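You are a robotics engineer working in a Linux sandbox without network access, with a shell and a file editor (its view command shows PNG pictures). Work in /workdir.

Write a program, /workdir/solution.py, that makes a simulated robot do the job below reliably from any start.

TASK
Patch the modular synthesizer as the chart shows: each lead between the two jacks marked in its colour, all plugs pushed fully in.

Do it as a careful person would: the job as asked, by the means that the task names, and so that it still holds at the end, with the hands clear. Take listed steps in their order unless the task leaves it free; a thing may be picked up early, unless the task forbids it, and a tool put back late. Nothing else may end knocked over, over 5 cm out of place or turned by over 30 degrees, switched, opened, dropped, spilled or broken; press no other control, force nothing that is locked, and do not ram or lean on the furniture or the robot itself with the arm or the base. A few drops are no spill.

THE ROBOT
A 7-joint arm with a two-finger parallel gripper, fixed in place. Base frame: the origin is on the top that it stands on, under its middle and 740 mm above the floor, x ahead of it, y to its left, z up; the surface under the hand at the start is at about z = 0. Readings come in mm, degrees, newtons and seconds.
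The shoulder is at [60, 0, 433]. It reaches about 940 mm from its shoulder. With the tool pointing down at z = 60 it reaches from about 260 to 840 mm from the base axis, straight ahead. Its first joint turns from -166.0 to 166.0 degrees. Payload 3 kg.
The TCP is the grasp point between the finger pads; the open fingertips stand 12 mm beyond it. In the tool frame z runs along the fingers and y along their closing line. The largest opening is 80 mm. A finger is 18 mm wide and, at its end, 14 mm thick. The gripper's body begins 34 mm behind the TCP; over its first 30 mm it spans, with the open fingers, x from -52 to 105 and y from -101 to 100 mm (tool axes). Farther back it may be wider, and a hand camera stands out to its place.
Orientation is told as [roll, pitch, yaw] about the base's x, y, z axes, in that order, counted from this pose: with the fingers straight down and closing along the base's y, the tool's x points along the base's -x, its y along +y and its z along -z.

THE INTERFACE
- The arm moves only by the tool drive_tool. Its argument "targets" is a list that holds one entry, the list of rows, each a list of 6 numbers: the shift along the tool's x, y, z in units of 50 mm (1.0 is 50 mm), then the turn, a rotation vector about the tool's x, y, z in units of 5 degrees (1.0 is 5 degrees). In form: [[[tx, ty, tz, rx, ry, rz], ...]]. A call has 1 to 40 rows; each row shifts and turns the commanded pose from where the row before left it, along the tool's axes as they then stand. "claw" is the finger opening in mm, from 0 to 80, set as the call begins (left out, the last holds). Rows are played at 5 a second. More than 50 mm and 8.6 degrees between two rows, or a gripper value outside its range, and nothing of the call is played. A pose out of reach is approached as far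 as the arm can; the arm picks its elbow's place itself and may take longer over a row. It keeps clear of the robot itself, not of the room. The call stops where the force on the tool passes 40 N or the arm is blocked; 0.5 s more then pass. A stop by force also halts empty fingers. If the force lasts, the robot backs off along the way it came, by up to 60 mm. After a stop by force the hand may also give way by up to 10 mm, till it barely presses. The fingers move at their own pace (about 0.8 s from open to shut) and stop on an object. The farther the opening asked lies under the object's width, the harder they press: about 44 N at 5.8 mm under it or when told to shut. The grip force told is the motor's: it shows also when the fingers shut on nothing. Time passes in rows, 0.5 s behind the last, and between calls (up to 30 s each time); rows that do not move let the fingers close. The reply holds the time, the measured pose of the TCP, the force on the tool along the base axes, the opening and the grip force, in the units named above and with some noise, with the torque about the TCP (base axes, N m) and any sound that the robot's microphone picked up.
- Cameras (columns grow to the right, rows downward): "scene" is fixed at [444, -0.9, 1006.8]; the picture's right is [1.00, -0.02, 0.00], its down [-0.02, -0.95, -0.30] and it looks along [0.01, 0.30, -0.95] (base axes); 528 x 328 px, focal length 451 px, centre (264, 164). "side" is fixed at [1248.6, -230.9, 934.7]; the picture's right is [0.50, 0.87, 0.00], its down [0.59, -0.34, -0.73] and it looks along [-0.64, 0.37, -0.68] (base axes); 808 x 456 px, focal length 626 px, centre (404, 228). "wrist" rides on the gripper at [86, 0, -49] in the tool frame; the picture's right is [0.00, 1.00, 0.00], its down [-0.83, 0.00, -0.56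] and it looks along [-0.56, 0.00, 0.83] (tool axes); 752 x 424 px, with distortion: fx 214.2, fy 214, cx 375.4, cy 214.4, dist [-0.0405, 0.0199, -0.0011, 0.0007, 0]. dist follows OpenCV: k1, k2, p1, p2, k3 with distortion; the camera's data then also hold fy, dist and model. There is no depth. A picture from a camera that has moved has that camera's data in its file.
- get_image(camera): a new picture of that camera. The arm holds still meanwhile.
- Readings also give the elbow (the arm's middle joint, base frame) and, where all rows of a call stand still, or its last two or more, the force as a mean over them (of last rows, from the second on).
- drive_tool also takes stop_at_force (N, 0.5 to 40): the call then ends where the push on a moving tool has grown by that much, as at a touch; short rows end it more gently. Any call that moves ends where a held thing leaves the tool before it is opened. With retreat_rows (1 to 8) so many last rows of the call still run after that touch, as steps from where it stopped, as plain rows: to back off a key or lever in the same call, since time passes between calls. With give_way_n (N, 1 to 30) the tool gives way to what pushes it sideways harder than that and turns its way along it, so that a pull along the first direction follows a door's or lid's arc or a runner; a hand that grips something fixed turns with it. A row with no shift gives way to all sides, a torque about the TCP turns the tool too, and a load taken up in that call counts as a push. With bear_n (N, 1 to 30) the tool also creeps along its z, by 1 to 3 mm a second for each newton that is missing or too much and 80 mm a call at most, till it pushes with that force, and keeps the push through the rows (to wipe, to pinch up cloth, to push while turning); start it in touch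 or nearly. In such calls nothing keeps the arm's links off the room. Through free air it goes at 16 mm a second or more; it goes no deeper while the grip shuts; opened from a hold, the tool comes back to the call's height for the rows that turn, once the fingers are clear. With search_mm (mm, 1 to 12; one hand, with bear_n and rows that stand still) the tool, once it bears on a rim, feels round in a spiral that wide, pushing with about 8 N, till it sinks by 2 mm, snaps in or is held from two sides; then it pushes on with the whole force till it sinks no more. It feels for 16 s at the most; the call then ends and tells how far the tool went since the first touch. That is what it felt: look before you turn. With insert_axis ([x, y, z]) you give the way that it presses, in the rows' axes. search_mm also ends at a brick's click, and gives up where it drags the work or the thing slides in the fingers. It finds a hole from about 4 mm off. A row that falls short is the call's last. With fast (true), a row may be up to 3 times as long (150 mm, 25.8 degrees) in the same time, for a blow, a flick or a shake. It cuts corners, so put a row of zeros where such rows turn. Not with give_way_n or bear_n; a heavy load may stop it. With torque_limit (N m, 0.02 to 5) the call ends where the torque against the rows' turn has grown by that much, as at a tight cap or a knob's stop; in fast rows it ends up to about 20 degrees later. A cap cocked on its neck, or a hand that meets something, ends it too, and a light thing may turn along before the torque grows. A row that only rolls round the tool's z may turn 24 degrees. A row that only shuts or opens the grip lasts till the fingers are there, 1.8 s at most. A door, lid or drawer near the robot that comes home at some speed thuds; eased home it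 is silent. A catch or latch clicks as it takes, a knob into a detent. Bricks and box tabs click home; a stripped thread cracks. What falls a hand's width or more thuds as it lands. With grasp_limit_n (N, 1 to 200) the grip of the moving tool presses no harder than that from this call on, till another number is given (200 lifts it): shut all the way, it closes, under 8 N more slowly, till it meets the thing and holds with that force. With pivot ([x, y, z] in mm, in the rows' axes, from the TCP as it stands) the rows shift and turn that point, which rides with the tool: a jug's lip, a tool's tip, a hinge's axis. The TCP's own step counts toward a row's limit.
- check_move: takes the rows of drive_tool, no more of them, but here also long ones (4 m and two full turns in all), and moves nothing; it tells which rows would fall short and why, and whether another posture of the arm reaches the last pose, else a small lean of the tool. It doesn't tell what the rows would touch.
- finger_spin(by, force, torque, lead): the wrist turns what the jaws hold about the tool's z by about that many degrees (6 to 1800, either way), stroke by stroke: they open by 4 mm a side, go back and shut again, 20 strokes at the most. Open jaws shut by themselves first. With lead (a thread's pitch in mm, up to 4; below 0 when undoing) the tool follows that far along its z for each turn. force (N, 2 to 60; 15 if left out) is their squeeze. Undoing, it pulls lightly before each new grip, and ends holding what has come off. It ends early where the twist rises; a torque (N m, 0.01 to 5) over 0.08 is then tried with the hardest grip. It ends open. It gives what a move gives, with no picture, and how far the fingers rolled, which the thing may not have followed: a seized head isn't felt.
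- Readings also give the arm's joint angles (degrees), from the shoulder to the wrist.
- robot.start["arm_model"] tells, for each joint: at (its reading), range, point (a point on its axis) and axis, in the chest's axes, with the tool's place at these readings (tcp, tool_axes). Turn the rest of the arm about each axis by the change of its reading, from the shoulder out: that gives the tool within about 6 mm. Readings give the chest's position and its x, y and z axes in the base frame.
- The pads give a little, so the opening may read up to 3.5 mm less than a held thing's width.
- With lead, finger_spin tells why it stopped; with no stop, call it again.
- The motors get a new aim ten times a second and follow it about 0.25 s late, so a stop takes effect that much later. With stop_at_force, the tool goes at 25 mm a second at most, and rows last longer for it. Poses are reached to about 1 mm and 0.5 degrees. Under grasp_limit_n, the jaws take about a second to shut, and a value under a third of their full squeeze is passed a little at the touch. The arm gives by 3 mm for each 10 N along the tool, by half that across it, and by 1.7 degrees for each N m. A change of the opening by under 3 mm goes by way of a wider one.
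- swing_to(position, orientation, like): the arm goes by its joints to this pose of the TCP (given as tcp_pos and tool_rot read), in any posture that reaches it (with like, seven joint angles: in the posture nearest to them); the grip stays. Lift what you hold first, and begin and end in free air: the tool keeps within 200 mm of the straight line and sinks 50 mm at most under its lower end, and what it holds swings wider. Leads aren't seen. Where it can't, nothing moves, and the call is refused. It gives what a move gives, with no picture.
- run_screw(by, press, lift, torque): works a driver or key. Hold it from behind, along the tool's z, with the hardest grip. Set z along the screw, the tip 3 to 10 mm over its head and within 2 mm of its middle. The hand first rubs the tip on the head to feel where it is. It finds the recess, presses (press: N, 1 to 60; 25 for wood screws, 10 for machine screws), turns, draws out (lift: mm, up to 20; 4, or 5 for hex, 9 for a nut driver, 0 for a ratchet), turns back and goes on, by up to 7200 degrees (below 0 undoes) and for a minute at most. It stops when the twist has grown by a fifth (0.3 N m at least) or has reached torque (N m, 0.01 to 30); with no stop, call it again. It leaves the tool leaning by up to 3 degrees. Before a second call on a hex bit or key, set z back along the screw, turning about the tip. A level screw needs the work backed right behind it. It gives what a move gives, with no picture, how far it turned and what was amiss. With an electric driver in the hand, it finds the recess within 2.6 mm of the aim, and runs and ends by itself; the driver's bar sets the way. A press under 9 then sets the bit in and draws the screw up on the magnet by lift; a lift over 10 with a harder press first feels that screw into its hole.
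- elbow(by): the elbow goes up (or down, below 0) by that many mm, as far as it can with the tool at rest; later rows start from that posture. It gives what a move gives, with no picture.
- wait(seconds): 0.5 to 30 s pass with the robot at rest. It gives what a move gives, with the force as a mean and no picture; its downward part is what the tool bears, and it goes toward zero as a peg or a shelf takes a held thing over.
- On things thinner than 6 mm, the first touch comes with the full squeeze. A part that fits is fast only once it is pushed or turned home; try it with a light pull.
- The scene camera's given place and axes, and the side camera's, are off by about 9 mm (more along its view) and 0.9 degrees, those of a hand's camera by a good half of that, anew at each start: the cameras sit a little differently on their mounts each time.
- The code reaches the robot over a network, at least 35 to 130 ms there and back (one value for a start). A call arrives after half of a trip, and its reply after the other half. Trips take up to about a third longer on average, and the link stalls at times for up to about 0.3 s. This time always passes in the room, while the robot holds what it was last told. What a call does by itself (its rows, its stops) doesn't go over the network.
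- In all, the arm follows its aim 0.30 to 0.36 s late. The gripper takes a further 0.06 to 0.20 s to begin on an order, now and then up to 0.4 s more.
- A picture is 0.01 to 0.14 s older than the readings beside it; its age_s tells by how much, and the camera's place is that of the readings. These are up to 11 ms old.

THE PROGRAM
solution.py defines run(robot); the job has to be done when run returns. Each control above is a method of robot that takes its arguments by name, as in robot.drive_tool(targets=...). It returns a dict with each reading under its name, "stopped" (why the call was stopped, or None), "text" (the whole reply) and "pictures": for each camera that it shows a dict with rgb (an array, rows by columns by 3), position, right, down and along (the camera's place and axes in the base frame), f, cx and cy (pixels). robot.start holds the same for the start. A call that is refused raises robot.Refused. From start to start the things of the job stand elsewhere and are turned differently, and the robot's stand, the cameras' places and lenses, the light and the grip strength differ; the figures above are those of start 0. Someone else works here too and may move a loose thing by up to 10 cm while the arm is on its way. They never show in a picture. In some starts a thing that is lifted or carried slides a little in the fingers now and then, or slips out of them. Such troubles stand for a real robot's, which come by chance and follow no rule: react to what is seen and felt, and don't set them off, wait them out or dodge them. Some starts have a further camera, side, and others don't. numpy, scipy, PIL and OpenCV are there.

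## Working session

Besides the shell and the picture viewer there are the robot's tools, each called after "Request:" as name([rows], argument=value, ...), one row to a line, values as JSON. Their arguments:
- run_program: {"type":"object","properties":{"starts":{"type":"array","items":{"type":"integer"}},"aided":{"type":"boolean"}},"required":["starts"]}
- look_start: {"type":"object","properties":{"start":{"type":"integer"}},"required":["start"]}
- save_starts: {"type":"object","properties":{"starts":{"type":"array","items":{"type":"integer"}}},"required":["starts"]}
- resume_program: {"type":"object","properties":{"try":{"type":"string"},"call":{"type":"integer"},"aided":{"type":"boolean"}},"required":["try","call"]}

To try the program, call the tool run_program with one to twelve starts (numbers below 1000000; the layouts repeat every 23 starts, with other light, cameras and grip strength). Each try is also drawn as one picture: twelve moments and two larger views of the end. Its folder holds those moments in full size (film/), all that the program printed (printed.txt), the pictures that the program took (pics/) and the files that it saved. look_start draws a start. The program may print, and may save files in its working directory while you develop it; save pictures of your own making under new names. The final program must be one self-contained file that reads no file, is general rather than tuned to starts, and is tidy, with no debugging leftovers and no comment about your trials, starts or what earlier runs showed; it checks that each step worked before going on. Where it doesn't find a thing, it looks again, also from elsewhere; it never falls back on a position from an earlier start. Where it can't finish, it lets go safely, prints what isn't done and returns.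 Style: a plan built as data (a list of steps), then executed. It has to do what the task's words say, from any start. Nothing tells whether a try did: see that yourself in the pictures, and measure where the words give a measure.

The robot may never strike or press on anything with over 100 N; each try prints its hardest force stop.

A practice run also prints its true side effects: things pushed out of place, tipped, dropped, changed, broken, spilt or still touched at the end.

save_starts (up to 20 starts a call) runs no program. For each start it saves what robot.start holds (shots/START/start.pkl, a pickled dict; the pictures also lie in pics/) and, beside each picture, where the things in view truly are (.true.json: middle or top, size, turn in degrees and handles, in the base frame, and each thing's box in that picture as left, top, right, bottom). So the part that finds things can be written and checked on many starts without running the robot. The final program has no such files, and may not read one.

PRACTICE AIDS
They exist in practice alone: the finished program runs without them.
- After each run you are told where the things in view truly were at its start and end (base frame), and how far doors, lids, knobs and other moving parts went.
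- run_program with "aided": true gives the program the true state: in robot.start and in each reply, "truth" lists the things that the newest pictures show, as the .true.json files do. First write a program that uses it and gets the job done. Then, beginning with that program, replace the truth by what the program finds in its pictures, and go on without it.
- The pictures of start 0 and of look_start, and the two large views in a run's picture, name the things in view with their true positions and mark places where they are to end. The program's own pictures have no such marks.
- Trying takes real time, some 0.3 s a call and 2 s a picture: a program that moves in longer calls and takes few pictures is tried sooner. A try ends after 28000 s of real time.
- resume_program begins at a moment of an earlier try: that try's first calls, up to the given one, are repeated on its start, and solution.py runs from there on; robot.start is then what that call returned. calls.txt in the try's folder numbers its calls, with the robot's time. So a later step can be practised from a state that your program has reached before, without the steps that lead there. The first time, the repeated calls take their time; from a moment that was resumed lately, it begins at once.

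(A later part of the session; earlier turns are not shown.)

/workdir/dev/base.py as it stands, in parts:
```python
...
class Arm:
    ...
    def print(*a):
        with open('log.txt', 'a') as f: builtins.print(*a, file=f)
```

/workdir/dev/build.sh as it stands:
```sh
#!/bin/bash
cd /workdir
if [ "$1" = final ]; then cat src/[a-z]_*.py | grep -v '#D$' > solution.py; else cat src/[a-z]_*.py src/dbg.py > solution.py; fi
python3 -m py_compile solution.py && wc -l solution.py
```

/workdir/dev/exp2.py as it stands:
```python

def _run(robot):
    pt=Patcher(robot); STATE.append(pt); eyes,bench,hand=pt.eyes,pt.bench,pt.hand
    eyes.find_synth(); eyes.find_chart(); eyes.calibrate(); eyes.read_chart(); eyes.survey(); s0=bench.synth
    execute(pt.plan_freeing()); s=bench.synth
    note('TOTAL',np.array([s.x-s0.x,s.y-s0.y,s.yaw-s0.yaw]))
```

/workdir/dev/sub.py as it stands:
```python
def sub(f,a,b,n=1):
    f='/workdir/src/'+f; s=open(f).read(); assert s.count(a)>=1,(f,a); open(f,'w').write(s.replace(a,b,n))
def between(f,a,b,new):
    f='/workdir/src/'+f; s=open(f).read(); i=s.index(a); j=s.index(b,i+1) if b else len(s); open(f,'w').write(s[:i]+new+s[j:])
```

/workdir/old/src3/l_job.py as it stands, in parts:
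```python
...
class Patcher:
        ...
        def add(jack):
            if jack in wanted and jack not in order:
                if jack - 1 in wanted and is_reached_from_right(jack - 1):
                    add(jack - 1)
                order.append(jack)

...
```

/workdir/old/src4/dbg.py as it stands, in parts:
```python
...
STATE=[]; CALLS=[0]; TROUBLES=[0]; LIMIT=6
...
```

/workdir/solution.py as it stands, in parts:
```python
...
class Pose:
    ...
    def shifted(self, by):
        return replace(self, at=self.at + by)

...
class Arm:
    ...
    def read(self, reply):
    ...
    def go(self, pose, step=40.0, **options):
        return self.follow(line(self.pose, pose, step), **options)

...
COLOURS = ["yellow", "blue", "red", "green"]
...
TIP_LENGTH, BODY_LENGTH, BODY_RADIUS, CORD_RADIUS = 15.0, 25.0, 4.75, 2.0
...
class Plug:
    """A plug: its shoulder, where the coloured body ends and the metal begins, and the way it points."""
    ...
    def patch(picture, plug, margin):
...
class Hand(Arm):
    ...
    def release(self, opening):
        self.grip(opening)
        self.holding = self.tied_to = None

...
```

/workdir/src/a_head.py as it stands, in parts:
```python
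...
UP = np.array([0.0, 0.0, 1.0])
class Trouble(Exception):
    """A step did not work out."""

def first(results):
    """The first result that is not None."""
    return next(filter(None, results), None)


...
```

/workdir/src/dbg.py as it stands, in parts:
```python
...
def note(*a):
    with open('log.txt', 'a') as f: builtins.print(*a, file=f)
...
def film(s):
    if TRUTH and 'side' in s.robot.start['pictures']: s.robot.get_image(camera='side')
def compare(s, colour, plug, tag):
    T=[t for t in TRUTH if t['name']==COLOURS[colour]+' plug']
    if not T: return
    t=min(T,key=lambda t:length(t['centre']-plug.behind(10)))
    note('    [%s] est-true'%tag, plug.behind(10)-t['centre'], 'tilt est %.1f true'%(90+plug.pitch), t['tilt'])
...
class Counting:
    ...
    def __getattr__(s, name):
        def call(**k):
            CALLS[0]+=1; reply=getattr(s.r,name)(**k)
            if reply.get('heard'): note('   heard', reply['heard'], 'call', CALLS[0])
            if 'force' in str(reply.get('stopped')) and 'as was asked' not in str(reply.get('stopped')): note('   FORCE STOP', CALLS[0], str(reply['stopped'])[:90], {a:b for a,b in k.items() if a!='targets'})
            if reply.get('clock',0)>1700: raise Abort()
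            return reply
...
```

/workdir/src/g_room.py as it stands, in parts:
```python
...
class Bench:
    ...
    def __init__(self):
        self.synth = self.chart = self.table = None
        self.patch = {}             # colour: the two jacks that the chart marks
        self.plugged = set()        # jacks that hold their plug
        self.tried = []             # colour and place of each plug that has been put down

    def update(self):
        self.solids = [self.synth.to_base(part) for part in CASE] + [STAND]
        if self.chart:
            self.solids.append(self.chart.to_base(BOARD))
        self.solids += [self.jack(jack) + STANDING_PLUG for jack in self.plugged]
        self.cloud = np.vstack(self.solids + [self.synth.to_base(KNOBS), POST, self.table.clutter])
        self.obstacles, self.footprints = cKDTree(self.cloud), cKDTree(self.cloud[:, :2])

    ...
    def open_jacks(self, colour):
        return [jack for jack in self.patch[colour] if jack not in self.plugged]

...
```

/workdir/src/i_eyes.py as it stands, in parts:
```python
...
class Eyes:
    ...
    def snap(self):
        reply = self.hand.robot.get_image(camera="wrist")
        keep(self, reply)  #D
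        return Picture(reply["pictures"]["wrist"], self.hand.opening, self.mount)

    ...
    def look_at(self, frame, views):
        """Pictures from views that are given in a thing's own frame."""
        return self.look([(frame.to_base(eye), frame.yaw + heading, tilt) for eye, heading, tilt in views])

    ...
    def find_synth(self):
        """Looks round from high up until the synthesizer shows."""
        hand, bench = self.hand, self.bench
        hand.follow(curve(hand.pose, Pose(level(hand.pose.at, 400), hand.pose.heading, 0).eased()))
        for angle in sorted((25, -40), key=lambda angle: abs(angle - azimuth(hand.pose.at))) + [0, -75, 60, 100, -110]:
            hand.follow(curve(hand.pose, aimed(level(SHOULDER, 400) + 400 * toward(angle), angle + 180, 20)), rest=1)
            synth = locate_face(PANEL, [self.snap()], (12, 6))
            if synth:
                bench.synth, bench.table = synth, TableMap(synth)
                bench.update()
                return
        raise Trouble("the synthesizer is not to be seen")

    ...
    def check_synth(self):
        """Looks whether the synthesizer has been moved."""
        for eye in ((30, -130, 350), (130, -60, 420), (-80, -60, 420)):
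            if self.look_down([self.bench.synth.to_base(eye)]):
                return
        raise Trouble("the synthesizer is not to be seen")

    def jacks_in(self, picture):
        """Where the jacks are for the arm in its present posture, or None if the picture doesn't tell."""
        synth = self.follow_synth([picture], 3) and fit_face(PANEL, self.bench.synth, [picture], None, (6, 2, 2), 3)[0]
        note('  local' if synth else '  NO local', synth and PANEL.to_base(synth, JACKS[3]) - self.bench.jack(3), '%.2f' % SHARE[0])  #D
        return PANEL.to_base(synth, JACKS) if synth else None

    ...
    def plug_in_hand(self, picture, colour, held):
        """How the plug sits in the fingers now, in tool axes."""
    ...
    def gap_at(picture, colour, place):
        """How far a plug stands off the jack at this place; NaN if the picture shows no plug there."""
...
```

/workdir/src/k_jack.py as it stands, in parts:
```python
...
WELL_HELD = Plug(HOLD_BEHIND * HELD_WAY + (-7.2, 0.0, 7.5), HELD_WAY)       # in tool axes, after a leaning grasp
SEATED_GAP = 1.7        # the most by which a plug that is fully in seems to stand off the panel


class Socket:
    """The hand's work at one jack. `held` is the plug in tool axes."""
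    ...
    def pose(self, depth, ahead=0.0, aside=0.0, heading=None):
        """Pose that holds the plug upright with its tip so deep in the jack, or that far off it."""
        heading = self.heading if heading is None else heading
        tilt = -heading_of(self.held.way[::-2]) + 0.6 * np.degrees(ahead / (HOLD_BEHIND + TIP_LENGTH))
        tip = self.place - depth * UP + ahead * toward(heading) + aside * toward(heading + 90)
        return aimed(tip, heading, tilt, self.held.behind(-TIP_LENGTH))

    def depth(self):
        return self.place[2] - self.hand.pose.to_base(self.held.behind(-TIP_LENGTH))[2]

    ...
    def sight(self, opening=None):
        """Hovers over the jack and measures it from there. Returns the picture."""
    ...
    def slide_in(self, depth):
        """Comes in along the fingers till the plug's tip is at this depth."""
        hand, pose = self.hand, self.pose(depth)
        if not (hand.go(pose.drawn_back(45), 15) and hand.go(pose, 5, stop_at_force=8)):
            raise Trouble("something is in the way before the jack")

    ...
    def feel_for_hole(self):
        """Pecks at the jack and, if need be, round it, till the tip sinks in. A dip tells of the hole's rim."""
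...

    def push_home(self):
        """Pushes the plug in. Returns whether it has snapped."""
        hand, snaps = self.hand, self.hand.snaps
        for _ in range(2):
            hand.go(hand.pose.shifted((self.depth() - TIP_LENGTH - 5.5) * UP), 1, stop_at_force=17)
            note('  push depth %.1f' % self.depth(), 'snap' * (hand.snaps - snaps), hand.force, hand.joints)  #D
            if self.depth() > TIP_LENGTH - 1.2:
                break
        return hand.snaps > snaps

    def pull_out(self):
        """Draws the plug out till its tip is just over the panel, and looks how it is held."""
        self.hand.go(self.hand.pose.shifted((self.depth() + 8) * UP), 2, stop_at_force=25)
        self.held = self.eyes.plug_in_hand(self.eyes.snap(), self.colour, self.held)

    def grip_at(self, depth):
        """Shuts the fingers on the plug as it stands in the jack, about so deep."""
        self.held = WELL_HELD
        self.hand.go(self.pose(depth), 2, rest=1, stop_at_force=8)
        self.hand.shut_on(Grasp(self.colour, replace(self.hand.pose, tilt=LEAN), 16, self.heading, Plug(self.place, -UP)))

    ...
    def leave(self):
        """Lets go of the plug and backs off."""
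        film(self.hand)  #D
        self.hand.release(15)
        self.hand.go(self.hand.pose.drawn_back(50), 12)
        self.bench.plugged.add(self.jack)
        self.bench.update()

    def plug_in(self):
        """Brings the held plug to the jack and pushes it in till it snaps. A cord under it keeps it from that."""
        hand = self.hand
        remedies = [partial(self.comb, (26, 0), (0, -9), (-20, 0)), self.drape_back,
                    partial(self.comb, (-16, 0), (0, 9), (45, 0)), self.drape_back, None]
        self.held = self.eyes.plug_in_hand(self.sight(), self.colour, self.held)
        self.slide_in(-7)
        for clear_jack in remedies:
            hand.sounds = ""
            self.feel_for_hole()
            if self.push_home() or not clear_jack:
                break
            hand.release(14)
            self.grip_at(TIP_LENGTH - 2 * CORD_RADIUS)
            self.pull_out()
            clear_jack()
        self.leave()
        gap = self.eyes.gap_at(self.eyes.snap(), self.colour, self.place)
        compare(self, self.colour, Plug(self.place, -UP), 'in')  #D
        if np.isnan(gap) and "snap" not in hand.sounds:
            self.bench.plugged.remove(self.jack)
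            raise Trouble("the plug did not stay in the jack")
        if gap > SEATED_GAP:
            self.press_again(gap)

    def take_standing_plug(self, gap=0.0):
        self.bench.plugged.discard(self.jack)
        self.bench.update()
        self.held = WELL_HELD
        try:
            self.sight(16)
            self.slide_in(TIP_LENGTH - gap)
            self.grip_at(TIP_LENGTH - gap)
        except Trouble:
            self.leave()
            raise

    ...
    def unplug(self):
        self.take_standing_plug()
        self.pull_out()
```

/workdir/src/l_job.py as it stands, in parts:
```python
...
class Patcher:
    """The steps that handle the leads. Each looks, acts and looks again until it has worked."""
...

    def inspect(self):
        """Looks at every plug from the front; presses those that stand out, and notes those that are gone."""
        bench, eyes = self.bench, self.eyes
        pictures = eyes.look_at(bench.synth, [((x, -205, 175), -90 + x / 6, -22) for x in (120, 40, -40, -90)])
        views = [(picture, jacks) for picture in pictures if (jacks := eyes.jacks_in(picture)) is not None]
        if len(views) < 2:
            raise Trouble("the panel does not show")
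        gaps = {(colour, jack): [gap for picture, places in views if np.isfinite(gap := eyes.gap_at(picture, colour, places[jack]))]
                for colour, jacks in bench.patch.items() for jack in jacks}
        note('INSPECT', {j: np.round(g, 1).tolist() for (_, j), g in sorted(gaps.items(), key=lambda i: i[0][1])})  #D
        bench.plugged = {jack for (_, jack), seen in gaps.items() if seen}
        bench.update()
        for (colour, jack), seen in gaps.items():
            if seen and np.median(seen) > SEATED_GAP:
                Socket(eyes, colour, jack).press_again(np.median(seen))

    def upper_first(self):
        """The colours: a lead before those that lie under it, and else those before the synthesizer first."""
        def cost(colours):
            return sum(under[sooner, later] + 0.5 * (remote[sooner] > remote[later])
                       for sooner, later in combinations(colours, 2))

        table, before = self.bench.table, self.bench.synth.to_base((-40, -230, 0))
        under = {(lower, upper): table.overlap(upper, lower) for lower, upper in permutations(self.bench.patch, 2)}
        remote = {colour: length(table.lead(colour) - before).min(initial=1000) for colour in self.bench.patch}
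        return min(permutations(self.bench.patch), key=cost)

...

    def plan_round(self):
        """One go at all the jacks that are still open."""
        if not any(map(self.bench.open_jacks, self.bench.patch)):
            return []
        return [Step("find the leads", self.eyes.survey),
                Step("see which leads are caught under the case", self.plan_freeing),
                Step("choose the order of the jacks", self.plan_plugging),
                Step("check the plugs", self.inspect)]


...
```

```bash
cd /workdir && cat > /tmp/e2.py <<'EOF'
exec(open('/workdir/dev/sub.py').read())
between('k_jack.py','        self.held = self.eyes.plug_in_hand(self.sight()','    def take_standing_plug','''        self.held = self.eyes.plug_in_hand(self.sight(), self.colour, self.held)
        self.slide_in(-7)
        for clear_jack in remedies:
            snaps = hand.snaps
            self.feel_for_hole()
            self.push_home()
            if hand.snaps > snaps or not clear_jack:
                break
            hand.release(14)
            self.grip_at(TIP_LENGTH - 2 * CORD_RADIUS)
            self.pull_out()
            clear_jack()
        self.leave()
        self.eyes.gap_at(self.eyes.snap(), self.colour, self.place); compare(self, self.colour, Plug(self.place, -UP), 'in')  #D
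        if hand.snaps <= snaps and np.isnan(self.eyes.gap_at(self.eyes.snap(), self.colour, self.place)):
            self.bench.plugged.remove(self.jack)
            raise Trouble("the plug did not stay in the jack")

''')
between('k_jack.py','    def push_home','    def pull_out','''    def push_home(self):
        hand, snaps = self.hand, self.hand.snaps
        for _ in range(2):
            hand.go(hand.pose.shifted((self.depth() - TIP_LENGTH - 5.5) * UP), 1, stop_at_force=17)
            note('  push depth %.1f' % self.depth(), 'snap' * (hand.snaps - snaps), hand.force, hand.joints)  #D
            if self.depth() > TIP_LENGTH - 1.2:
                break
        if hand.snaps > snaps:
            self.bench.snapped.add(self.jack)

''')
sub('k_jack.py','''SEATED_GAP = 1.7        # the most by which a plug that is fully in seems to stand off the panel
''','''SEATED_GAP = 3.0        # the most by which a plug that is fully in seems to stand off the panel
''')
sub('k_jack.py','''        self.take_standing_plug()
        self.pull_out()''','''        self.take_standing_plug()
        self.bench.snapped.discard(self.jack)
        self.pull_out()''')
sub('g_room.py','''        self.tried = []''','''        self.snapped = set()        # jacks in which the plug has been heard to snap home
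        self.tried = []''')
between('l_job.py','    def inspect','    def upper_first','''    def count_unseated(self):
        """How many of the plugs are not fully in, going by their sounds."""
        return max(len(self.bench.plugged) - self.hand.snaps, 0)

    def inspect(self):
        """Looks at every plug from the front, notes those that are gone, and plans to press those not fully in."""
        bench, eyes = self.bench, self.eyes
        pictures = eyes.look_at(bench.synth, [((x, -205, 175), -90 + x / 6, -22) for x in (120, 40, -40, -90)])
        views = [(picture, places) for picture in pictures if (places := eyes.jacks_in(picture)) is not None]
        if len(views) < 2:
            raise Trouble("the panel does not show")
        colours = {jack: colour for colour, jacks in bench.patch.items() for jack in jacks}
        gaps = {jack: [eyes.gap_at(picture, colours[jack], places[jack]) for picture, places in views] for jack in colours}
        note('INSPECT', {j: np.round(g, 1).tolist() for j, g in sorted(gaps.items())}, 'snaps', self.hand.snaps)  #D
        gaps = {jack: np.nanmedian(seen) for jack, seen in gaps.items() if np.isfinite(seen).any()}
        bench.plugged = set(gaps) if self.count_unseated() else bench.plugged | set(gaps)
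        bench.update()
        doubtful = sorted(gaps, key=lambda jack: (jack in bench.snapped, -gaps[jack]))[:self.count_unseated()]
        return [Step(f"press the plug in jack {jack + 1} home", Socket(eyes, colours[jack], jack).press_again, (gap,))
                for jack, gap in gaps.items() if gap > SEATED_GAP or jack in doubtful]

''')
between('l_job.py','    def plan_round',None,'''    def left_undone(self):
        bench = self.bench
        if not bench.patch:
            return ["no lead is plugged in"]
        return ([f"the {COLOURS[colour]} lead is not in jack {jack + 1}"
                 for colour in bench.patch for jack in bench.open_jacks(colour)]
                + ["a plug has not snapped home"] * self.count_unseated())

    def plan_round(self):
        """One go at all that is left undone."""
        return [Step("find the leads", self.eyes.survey),
                Step("see which leads are caught under the case", self.plan_freeing),
                Step("choose the order of the jacks", self.plan_plugging),
                Step("check the plugs", self.inspect)] if self.left_undone() else []


@dataclass(frozen=True)
class Step:
    """A part of the plan. Its action may return further steps, which are then taken next."""
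    name: str
    action: Callable
    arguments: tuple = ()
    vital: bool = False


def execute(plan):
    """Takes the steps in turn; gives up if a vital one fails or the synthesizer is lost from sight."""
    while plan:
        step, *plan = plan
        try:
            note('==', step.name)  #D
            plan = (step.action(*step.arguments) or []) + plan
        except Trouble as trouble:
            note('FAILED', step.name, trouble)  #D
            print(f"Could not {step.name}: {trouble}.")
            if step.vital or isinstance(trouble, Lost):
                return


def run(robot):
    patcher = Patcher(robot)
    STATE.append(patcher)  #D
    eyes = patcher.eyes
    plan = [Step("find the synthesizer", eyes.find_synth, vital=True),
            Step("find the chart", eyes.find_chart, vital=True),
            Step("measure the panel", eyes.calibrate, vital=True),
            Step("read the chart", eyes.read_chart, vital=True),
            Step("patch the leads", patcher.plan_round),
            Step("patch what is left", patcher.plan_round),
            Step("patch what is still left", patcher.plan_round),
            Step("take the hand clear", patcher.hand.go_home)]
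    execute(plan)
    undone = patcher.left_undone()
    print(f"Not done: {'; '.join(undone)}." if undone else "All leads are patched.")
''')
sub('a_head.py','''def first(results):''','''class Lost(Trouble):
    """The synthesizer cannot be found, so the hand cannot safely work near it."""


def first(results):''')
sub('i_eyes.py','raise Trouble("the synthesizer is not to be seen")','raise Lost("the synthesizer is not to be seen")',2)
sub('i_eyes.py','((30, -130, 350), (130, -60, 420), (-80, -60, 420))','((30, -130, 350), (130, -60, 420), (-80, -60, 420), (0, -60, 270), (60, -200, 300))')
EOF
python3 /tmp/e2.py; dev/build.sh; grep -n "sounds" solution.py; cat src/[a-z]_*.py src/dbg.py dev/exp2.py > solution.py; python3 -m py_compile solution.py
```

```text
1968 solution.py
1819:        """How many of the plugs are not fully in, going by their sounds."""
```

Request:
run_program(starts=[13,29,18,36,11], aided=true)

```text
start 13: the program ran to its end; ended at 171 s after 90 calls; force stops 0; side effects: none; picture: runs/025_start13/film.png
truly, at the start (base frame, mm): yellow patch lead middle [376.0, -51.0, 2.0]; yellow plug middle [264.0, -84.0, 5.0], turned 116.0 degrees; yellow plug middle [281.0, -120.0, 5.0], turned 116.0 degrees; blue patch lead middle [672.0, -330.0, 2.0]; blue plug middle [567.0, -384.0, 5.0], turned 153.0 degrees; blue plug middle [603.0, -402.0, 5.0], turned 153.0 degrees; red patch lead middle [338.0, 37.0, 2.0]; red plug middle [221.0, 30.0, 5.0], turned 103.0 degrees; red plug middle [230.0, -9.0, 5.0], turned 103.0 degrees; green patch lead middle [760.0, -189.0, 2.0]; green plug middle [669.0, -263.0, 5.0], turned 139.0 degrees; green plug middle [699.0, -289.0, 5.0], turned 139.0 degrees; patch chart middle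 [676.0, 110.0, 133.0], turned -43.0 degrees; modular synthesizer middle [535.0, -106.0, 34.0], turned -64.0 degrees
truly, at the end (base frame, mm): yellow patch lead middle [383.0, -350.0, 19.0]; yellow plug middle [493.0, -483.0, 5.0], turned 0.0 degrees; yellow plug middle [241.0, -217.0, 5.0], turned 55.0 degrees; blue patch lead middle [672.0, -330.0, 2.0]; blue plug middle [567.0, -384.0, 5.0], turned 153.0 degrees; blue plug middle [603.0, -402.0, 5.0], turned 153.0 degrees; red patch lead middle [339.0, 39.0, 2.0]; red plug middle [221.0, 30.0, 5.0], turned 103.0 degrees; red plug middle [233.0, -8.0, 5.0], turned 104.0 degrees; green patch lead middle [760.0, -189.0, 2.0]; green plug middle [669.0, -263.0, 5.0], turned 139.0 degrees; green plug middle [699.0, -289.0, 5.0], turned 139.0 degrees; modular synthesizer middle [530.0, -115.0, 34.0], turned -58.0 degrees; orange block middle [793.0, -494.0, 30.0], turned -40.0 degrees

start 29: the program ran to its end; ended at 164 s after 86 calls; force stops 0; side effects: none; picture: runs/025_start29/film.png
truly, at the start (base frame, mm): yellow patch lead middle [196.0, 437.0, 2.0]; yellow plug middle [183.0, 321.0, 5.0], turned -177.0 degrees; yellow plug middle [223.0, 323.0, 5.0], turned -177.0 degrees; blue patch lead middle [600.0, 200.0, 2.0]; blue plug middle [617.0, 84.0, 5.0], turned -162.0 degrees; blue plug middle [655.0, 97.0, 5.0], turned -162.0 degrees; red patch lead middle [174.0, 201.0, 2.0]; red plug middle [208.0, 89.0, 5.0], turned -153.0 degrees; red plug middle [244.0, 107.0, 5.0], turned -153.0 degrees; green patch lead middle [656.0, 305.0, 2.0]; green plug middle [664.0, 188.0, 5.0], turned -167.0 degrees; green plug middle [703.0, 197.0, 5.0], turned -167.0 degrees; modular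 synthesizer middle [452.0, 290.0, 34.0], turned 1.0 degrees; patch chart middle [520.0, 530.0, 133.0], turned 3.0 degrees
truly, at the end (base frame, mm): yellow patch lead middle [196.0, 437.0, 2.0]; yellow plug middle [183.0, 321.0, 5.0], turned -177.0 degrees; yellow plug middle [223.0, 323.0, 5.0], turned -177.0 degrees; blue patch lead middle [581.0, -16.0, 5.0]; blue plug middle [732.0, 26.0, 7.0], turned -26.0 degrees; blue plug middle [393.0, 66.0, 5.0], turned 59.0 degrees; red patch lead middle [174.0, 201.0, 2.0]; red plug middle [208.0, 89.0, 5.0], turned -153.0 degrees; red plug middle [244.0, 107.0, 5.0], turned -153.0 degrees; green patch lead middle [657.0, 305.0, 2.0]; green plug middle [665.0, 188.0, 5.0], turned -169.0 degrees; green plug middle [703.0, 197.0, 5.0], turned -167.0 degrees; modular synthesizer middle [456.0, 303.0, 34.0], turned 6.0 degrees; orange block middle [910.0, 212.0, 30.0], turned 5.0 degrees; teal block middle [910.0, 302.0, 45.0], turned -1.0 degrees

start 18: the program ran to its end; ended at 258 s after 152 calls; force stops 0; side effects: none; picture: runs/025_start18/film.png
truly, at the start (base frame, mm): yellow patch lead middle [171.0, -188.0, 2.0]; yellow plug middle [66.0, -135.0, 5.0], turned 73.0 degrees; yellow plug middle [55.0, -173.0, 5.0], turned 73.0 degrees; blue patch lead middle [154.0, -597.0, 2.0]; blue plug middle [39.0, -566.0, 5.0], turned 91.0 degrees; blue plug middle [39.0, -606.0, 5.0], turned 91.0 degrees; red patch lead middle [357.0, -2.0, 2.0]; red plug middle [240.0, 7.0, 5.0], turned 96.0 degrees; red plug middle [244.0, -32.0, 5.0], turned 96.0 degrees; green patch lead middle [247.0, -515.0, 2.0]; green plug middle [130.0, -527.0, 5.0], turned 106.0 degrees; green plug middle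 [141.0, -566.0, 5.0], turned 106.0 degrees; modular synthesizer middle [221.0, -304.0, 34.0], turned -89.0 degrees; patch chart middle [510.0, -327.0, 133.0], turned -91.0 degrees
truly, at the end (base frame, mm): yellow patch lead middle [-19.0, -458.0, 4.0]; yellow plug middle [-12.0, -634.0, 5.0], turned -134.0 degrees; yellow plug middle [1.0, -282.0, 7.0], turned -5.0 degrees; blue patch lead middle [154.0, -597.0, 2.0]; blue plug middle [39.0, -566.0, 5.0], turned 91.0 degrees; blue plug middle [39.0, -606.0, 5.0], turned 91.0 degrees; red patch lead middle [357.0, -2.0, 2.0]; red plug middle [240.0, 7.0, 5.0], turned 96.0 degrees; red plug middle [244.0, -32.0, 5.0], turned 96.0 degrees; green patch lead middle [247.0, -515.0, 2.0]; green plug middle [130.0, -527.0, 5.0], turned 106.0 degrees; green plug middle [141.0, -566.0, 5.0], turned 106.0 degrees; modular synthesizer middle [208.0, -310.0, 34.0], turned -82.0 degrees; orange block middle [162.0, -760.0, 30.0], turned -85.0 degrees; teal block middle [252.0, -760.0, 45.0], turned -91.0 degrees; cream block middle [152.0, -840.0, 15.0], turned -95.0 degrees

start 36: the program ran to its end; ended at 168 s after 89 calls; force stops 0; side effects: none; picture: runs/025_start36/film.png
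truly, at the start (base frame, mm): yellow patch lead middle [376.0, -51.0, 2.0]; yellow plug middle [264.0, -84.0, 5.0], turned 116.0 degrees; yellow plug middle [281.0, -120.0, 5.0], turned 116.0 degrees; blue patch lead middle [672.0, -330.0, 2.0]; blue plug middle [567.0, -384.0, 5.0], turned 153.0 degrees; blue plug middle [603.0, -402.0, 5.0], turned 153.0 degrees; red patch lead middle [338.0, 37.0, 2.0]; red plug middle [221.0, 30.0, 5.0], turned 103.0 degrees; red plug middle [230.0, -9.0, 5.0], turned 103.0 degrees; green patch lead middle [760.0, -189.0, 2.0]; green plug middle [669.0, -263.0, 5.0], turned 139.0 degrees; green plug middle [699.0, -289.0, 5.0], turned 139.0 degrees; modular synthesizer middle [535.0, -106.0, 34.0], turned -64.0 degrees; patch chart middle [676.0, 110.0, 133.0], turned -43.0 degrees
truly, at the end (base frame, mm): yellow patch lead middle [378.0, -366.0, 9.0]; yellow plug middle [508.0, -486.0, 7.0], turned -108.0 degrees; yellow plug middle [352.0, -169.0, 6.0], turned -2.0 degrees; blue patch lead middle [672.0, -330.0, 2.0]; blue plug middle [567.0, -384.0, 5.0], turned 153.0 degrees; blue plug middle [603.0, -402.0, 5.0], turned 153.0 degrees; red patch lead middle [339.0, 40.0, 2.0]; red plug middle [221.0, 30.0, 5.0], turned 103.0 degrees; red plug middle [233.0, -8.0, 5.0], turned 104.0 degrees; green patch lead middle [760.0, -189.0, 2.0]; green plug middle [669.0, -263.0, 5.0], turned 139.0 degrees; green plug middle [699.0, -289.0, 5.0], turned 139.0 degrees; modular synthesizer middle [526.0, -121.0, 34.0], turned -57.0 degrees; orange block middle [793.0, -494.0, 30.0], turned -40.0 degrees

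start 11: the program ran to its end; ended at 170 s after 88 calls; force stops 0; side effects: none; picture: runs/025_start11/film.png
truly, at the start (base frame, mm): yellow patch lead middle [168.0, 379.0, 2.0]; yellow plug middle [215.0, 272.0, 5.0], turned -147.0 degrees; yellow plug middle [249.0, 294.0, 5.0], turned -147.0 degrees; blue patch lead middle [712.0, 212.0, 2.0]; blue plug middle [677.0, 100.0, 5.0], turned 172.0 degrees; blue plug middle [716.0, 95.0, 5.0], turned 172.0 degrees; red patch lead middle [151.0, 208.0, 2.0]; red plug middle [175.0, 93.0, 5.0], turned -158.0 degrees; red plug middle [212.0, 108.0, 5.0], turned -158.0 degrees; green patch lead middle [563.0, 196.0, 2.0]; green plug middle [556.0, 79.0, 5.0], turned -174.0 degrees; green plug middle [596.0, 83.0, 5.0], turned -174.0 degrees; modular synthesizer middle [456.0, 258.0, 34.0], turned -11.0 degrees
truly, at the end (base frame, mm): yellow patch lead middle [168.0, 379.0, 2.0]; yellow plug middle [215.0, 272.0, 5.0], turned -147.0 degrees; yellow plug middle [249.0, 294.0, 5.0], turned -147.0 degrees; blue patch lead middle [712.0, 212.0, 2.0]; blue plug middle [677.0, 100.0, 5.0], turned 172.0 degrees; blue plug middle [716.0, 95.0, 5.0], turned 172.0 degrees; red patch lead middle [151.0, 208.0, 2.0]; red plug middle [175.0, 93.0, 5.0], turned -158.0 degrees; red plug middle [212.0, 108.0, 5.0], turned -158.0 degrees; green patch lead middle [527.0, 2.0, 22.0]; green plug middle [353.0, 68.0, 5.0], turned 62.0 degrees; green plug middle [685.0, -12.0, 6.0], turned 130.0 degrees; modular synthesizer middle [447.0, 246.0, 34.0], turned -18.0 degrees; orange block middle [910.0, 212.0, 30.0], turned 5.0 degrees
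```

```bash
cd /workdir; for d in runs/025_*; do echo "--- $d"; grep -E 'grasp|taken|pull at|forces|TROUBLE|TOTAL|moved|FORCE|heard|RAKE|FAILED' $d/log.txt | sed -E 's/\[(-?[0-9.]+, ){6}-?[0-9.]+\]//; s/ +/ /g' | cut -c1-170; done
```

```text
--- runs/025_start11
 grasp green plug [ 123. -132. 6.] turn 0 tilt 0 litter 6
 taken at [-0.2 0.5 0.1] z 12.4 width 5.7
 pull at [102. -72. 0.] from z 89, 0 45 past 0
 synth moved [ -9.1 -11.9 -7.9] 0.65
 forces 93:2 116:8 93:1 151:7 115:0 187:7 151:1 222:8 186:1 261:9 226:1 299:8 259:1 333:7 294:0 369:5 330:1 401:9 367:1 439:1 479:1
TOTAL [ -9.1 -11.9 -7.9]
--- runs/025_start13
 grasp yellow plug [ -98. -208. 6.] turn 0 tilt 0 litter 6
 taken at [ 1.5 -0.9 0.2] z 12.5 width 5.3
 pull at [-91. -74. 0.] from z 120, -0 45 past 0
 synth moved [-5.4 -8.5 5.9] 0.67
 forces 105:0 117:1 148:1 186:8 145:0 219:8 180:0 258:9 220:1 294:9 255:1 327:11 292:1 369:6 329:1 404:10 365:1 439:1 479:1
TOTAL [-5.4 -8.5 5.9]
--- runs/025_start18
 RAKE [-155. -176. 15.] -8 49 -93.46324402191448
 RAKE [-153. -176. 15.] -8 49 -93.46324402191448
 RAKE [-138. -158. 15.] -8 49 -117.46324402191448
 grasp yellow plug [-109. -142. 6.] turn 228 tilt 46 litter 6
 taken at [1.8 0.3 0.1] z 15.2 width 2.0
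 pull at [-99. -72. 0.] from z 94, 68 45 past 0
 synth moved [-12.8 -5.2 6.2] 0.67
 forces 96:1 108:3 94:1 147:6 110:1 182:7 144:0 220:9 178:0 258:10 220:0 293:7 252:1 329:8 288:1 369:1 400:10 366:1 438:1 479:1
TOTAL [-12.8 -5.2 6.2]
--- runs/025_start29
 grasp blue plug [ 193. -170. 7.] turn 0 tilt 0 litter 6
 taken at [-0.3 0.2 0.1] z 12.4 width 5.7
 pull at [157. -34. 0.] from z 138, 0 45 past 0
 synth moved [ 4.2 10.7 4.4] 0.56
 forces 109:0 126:1 147:2 181:6 144:1 216:8 178:1 255:7 220:1 289:8 255:1 327:10 288:1 365:7 330:2 402:1 437:1 477:1
 synth moved [-0.5 2.9 1.2] 0.93
TOTAL [ 3.7 13.6 5.7]
--- runs/025_start36
 grasp yellow plug [ -99. -207. 6.] turn 0 tilt 0 litter 6
 taken at [ 0.5 -0.1 0.2] z 12.5 width 5.1
 pull at [-91. -74. 0.] from z 119, 0 45 past 0
 synth moved [-10. -14. 7.4] 1.00
 forces 105:1 118:0 149:1 184:9 144:1 219:9 180:1 259:8 220:0 293:8 254:1 330:9 289:0 368:2 402:10 367:1 439:1 478:2
TOTAL [-10. -14. 7.4]
```

```bash
cd /workdir && sed -i 's/LIMIT=6/LIMIT=14/; s/>1700: raise/>2600: raise/' src/dbg.py && sed -i "s/    if TRUTH and 'side' in/    if 'side' in/" src/dbg.py && sed -i '/^        film(self.hand)  #D$/d' src/k_jack.py && sed -i "s/^        self.eyes.gap_at(self.eyes.snap(), self.colour, self.place); compare/        if TRUTH: self.eyes.gap_at(self.eyes.snap(), self.colour, self.place); compare/" src/k_jack.py && dev/build.sh && mkdir -p old/src6 && cp src/*.py old/src6/
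```

```text
1967 solution.py
```

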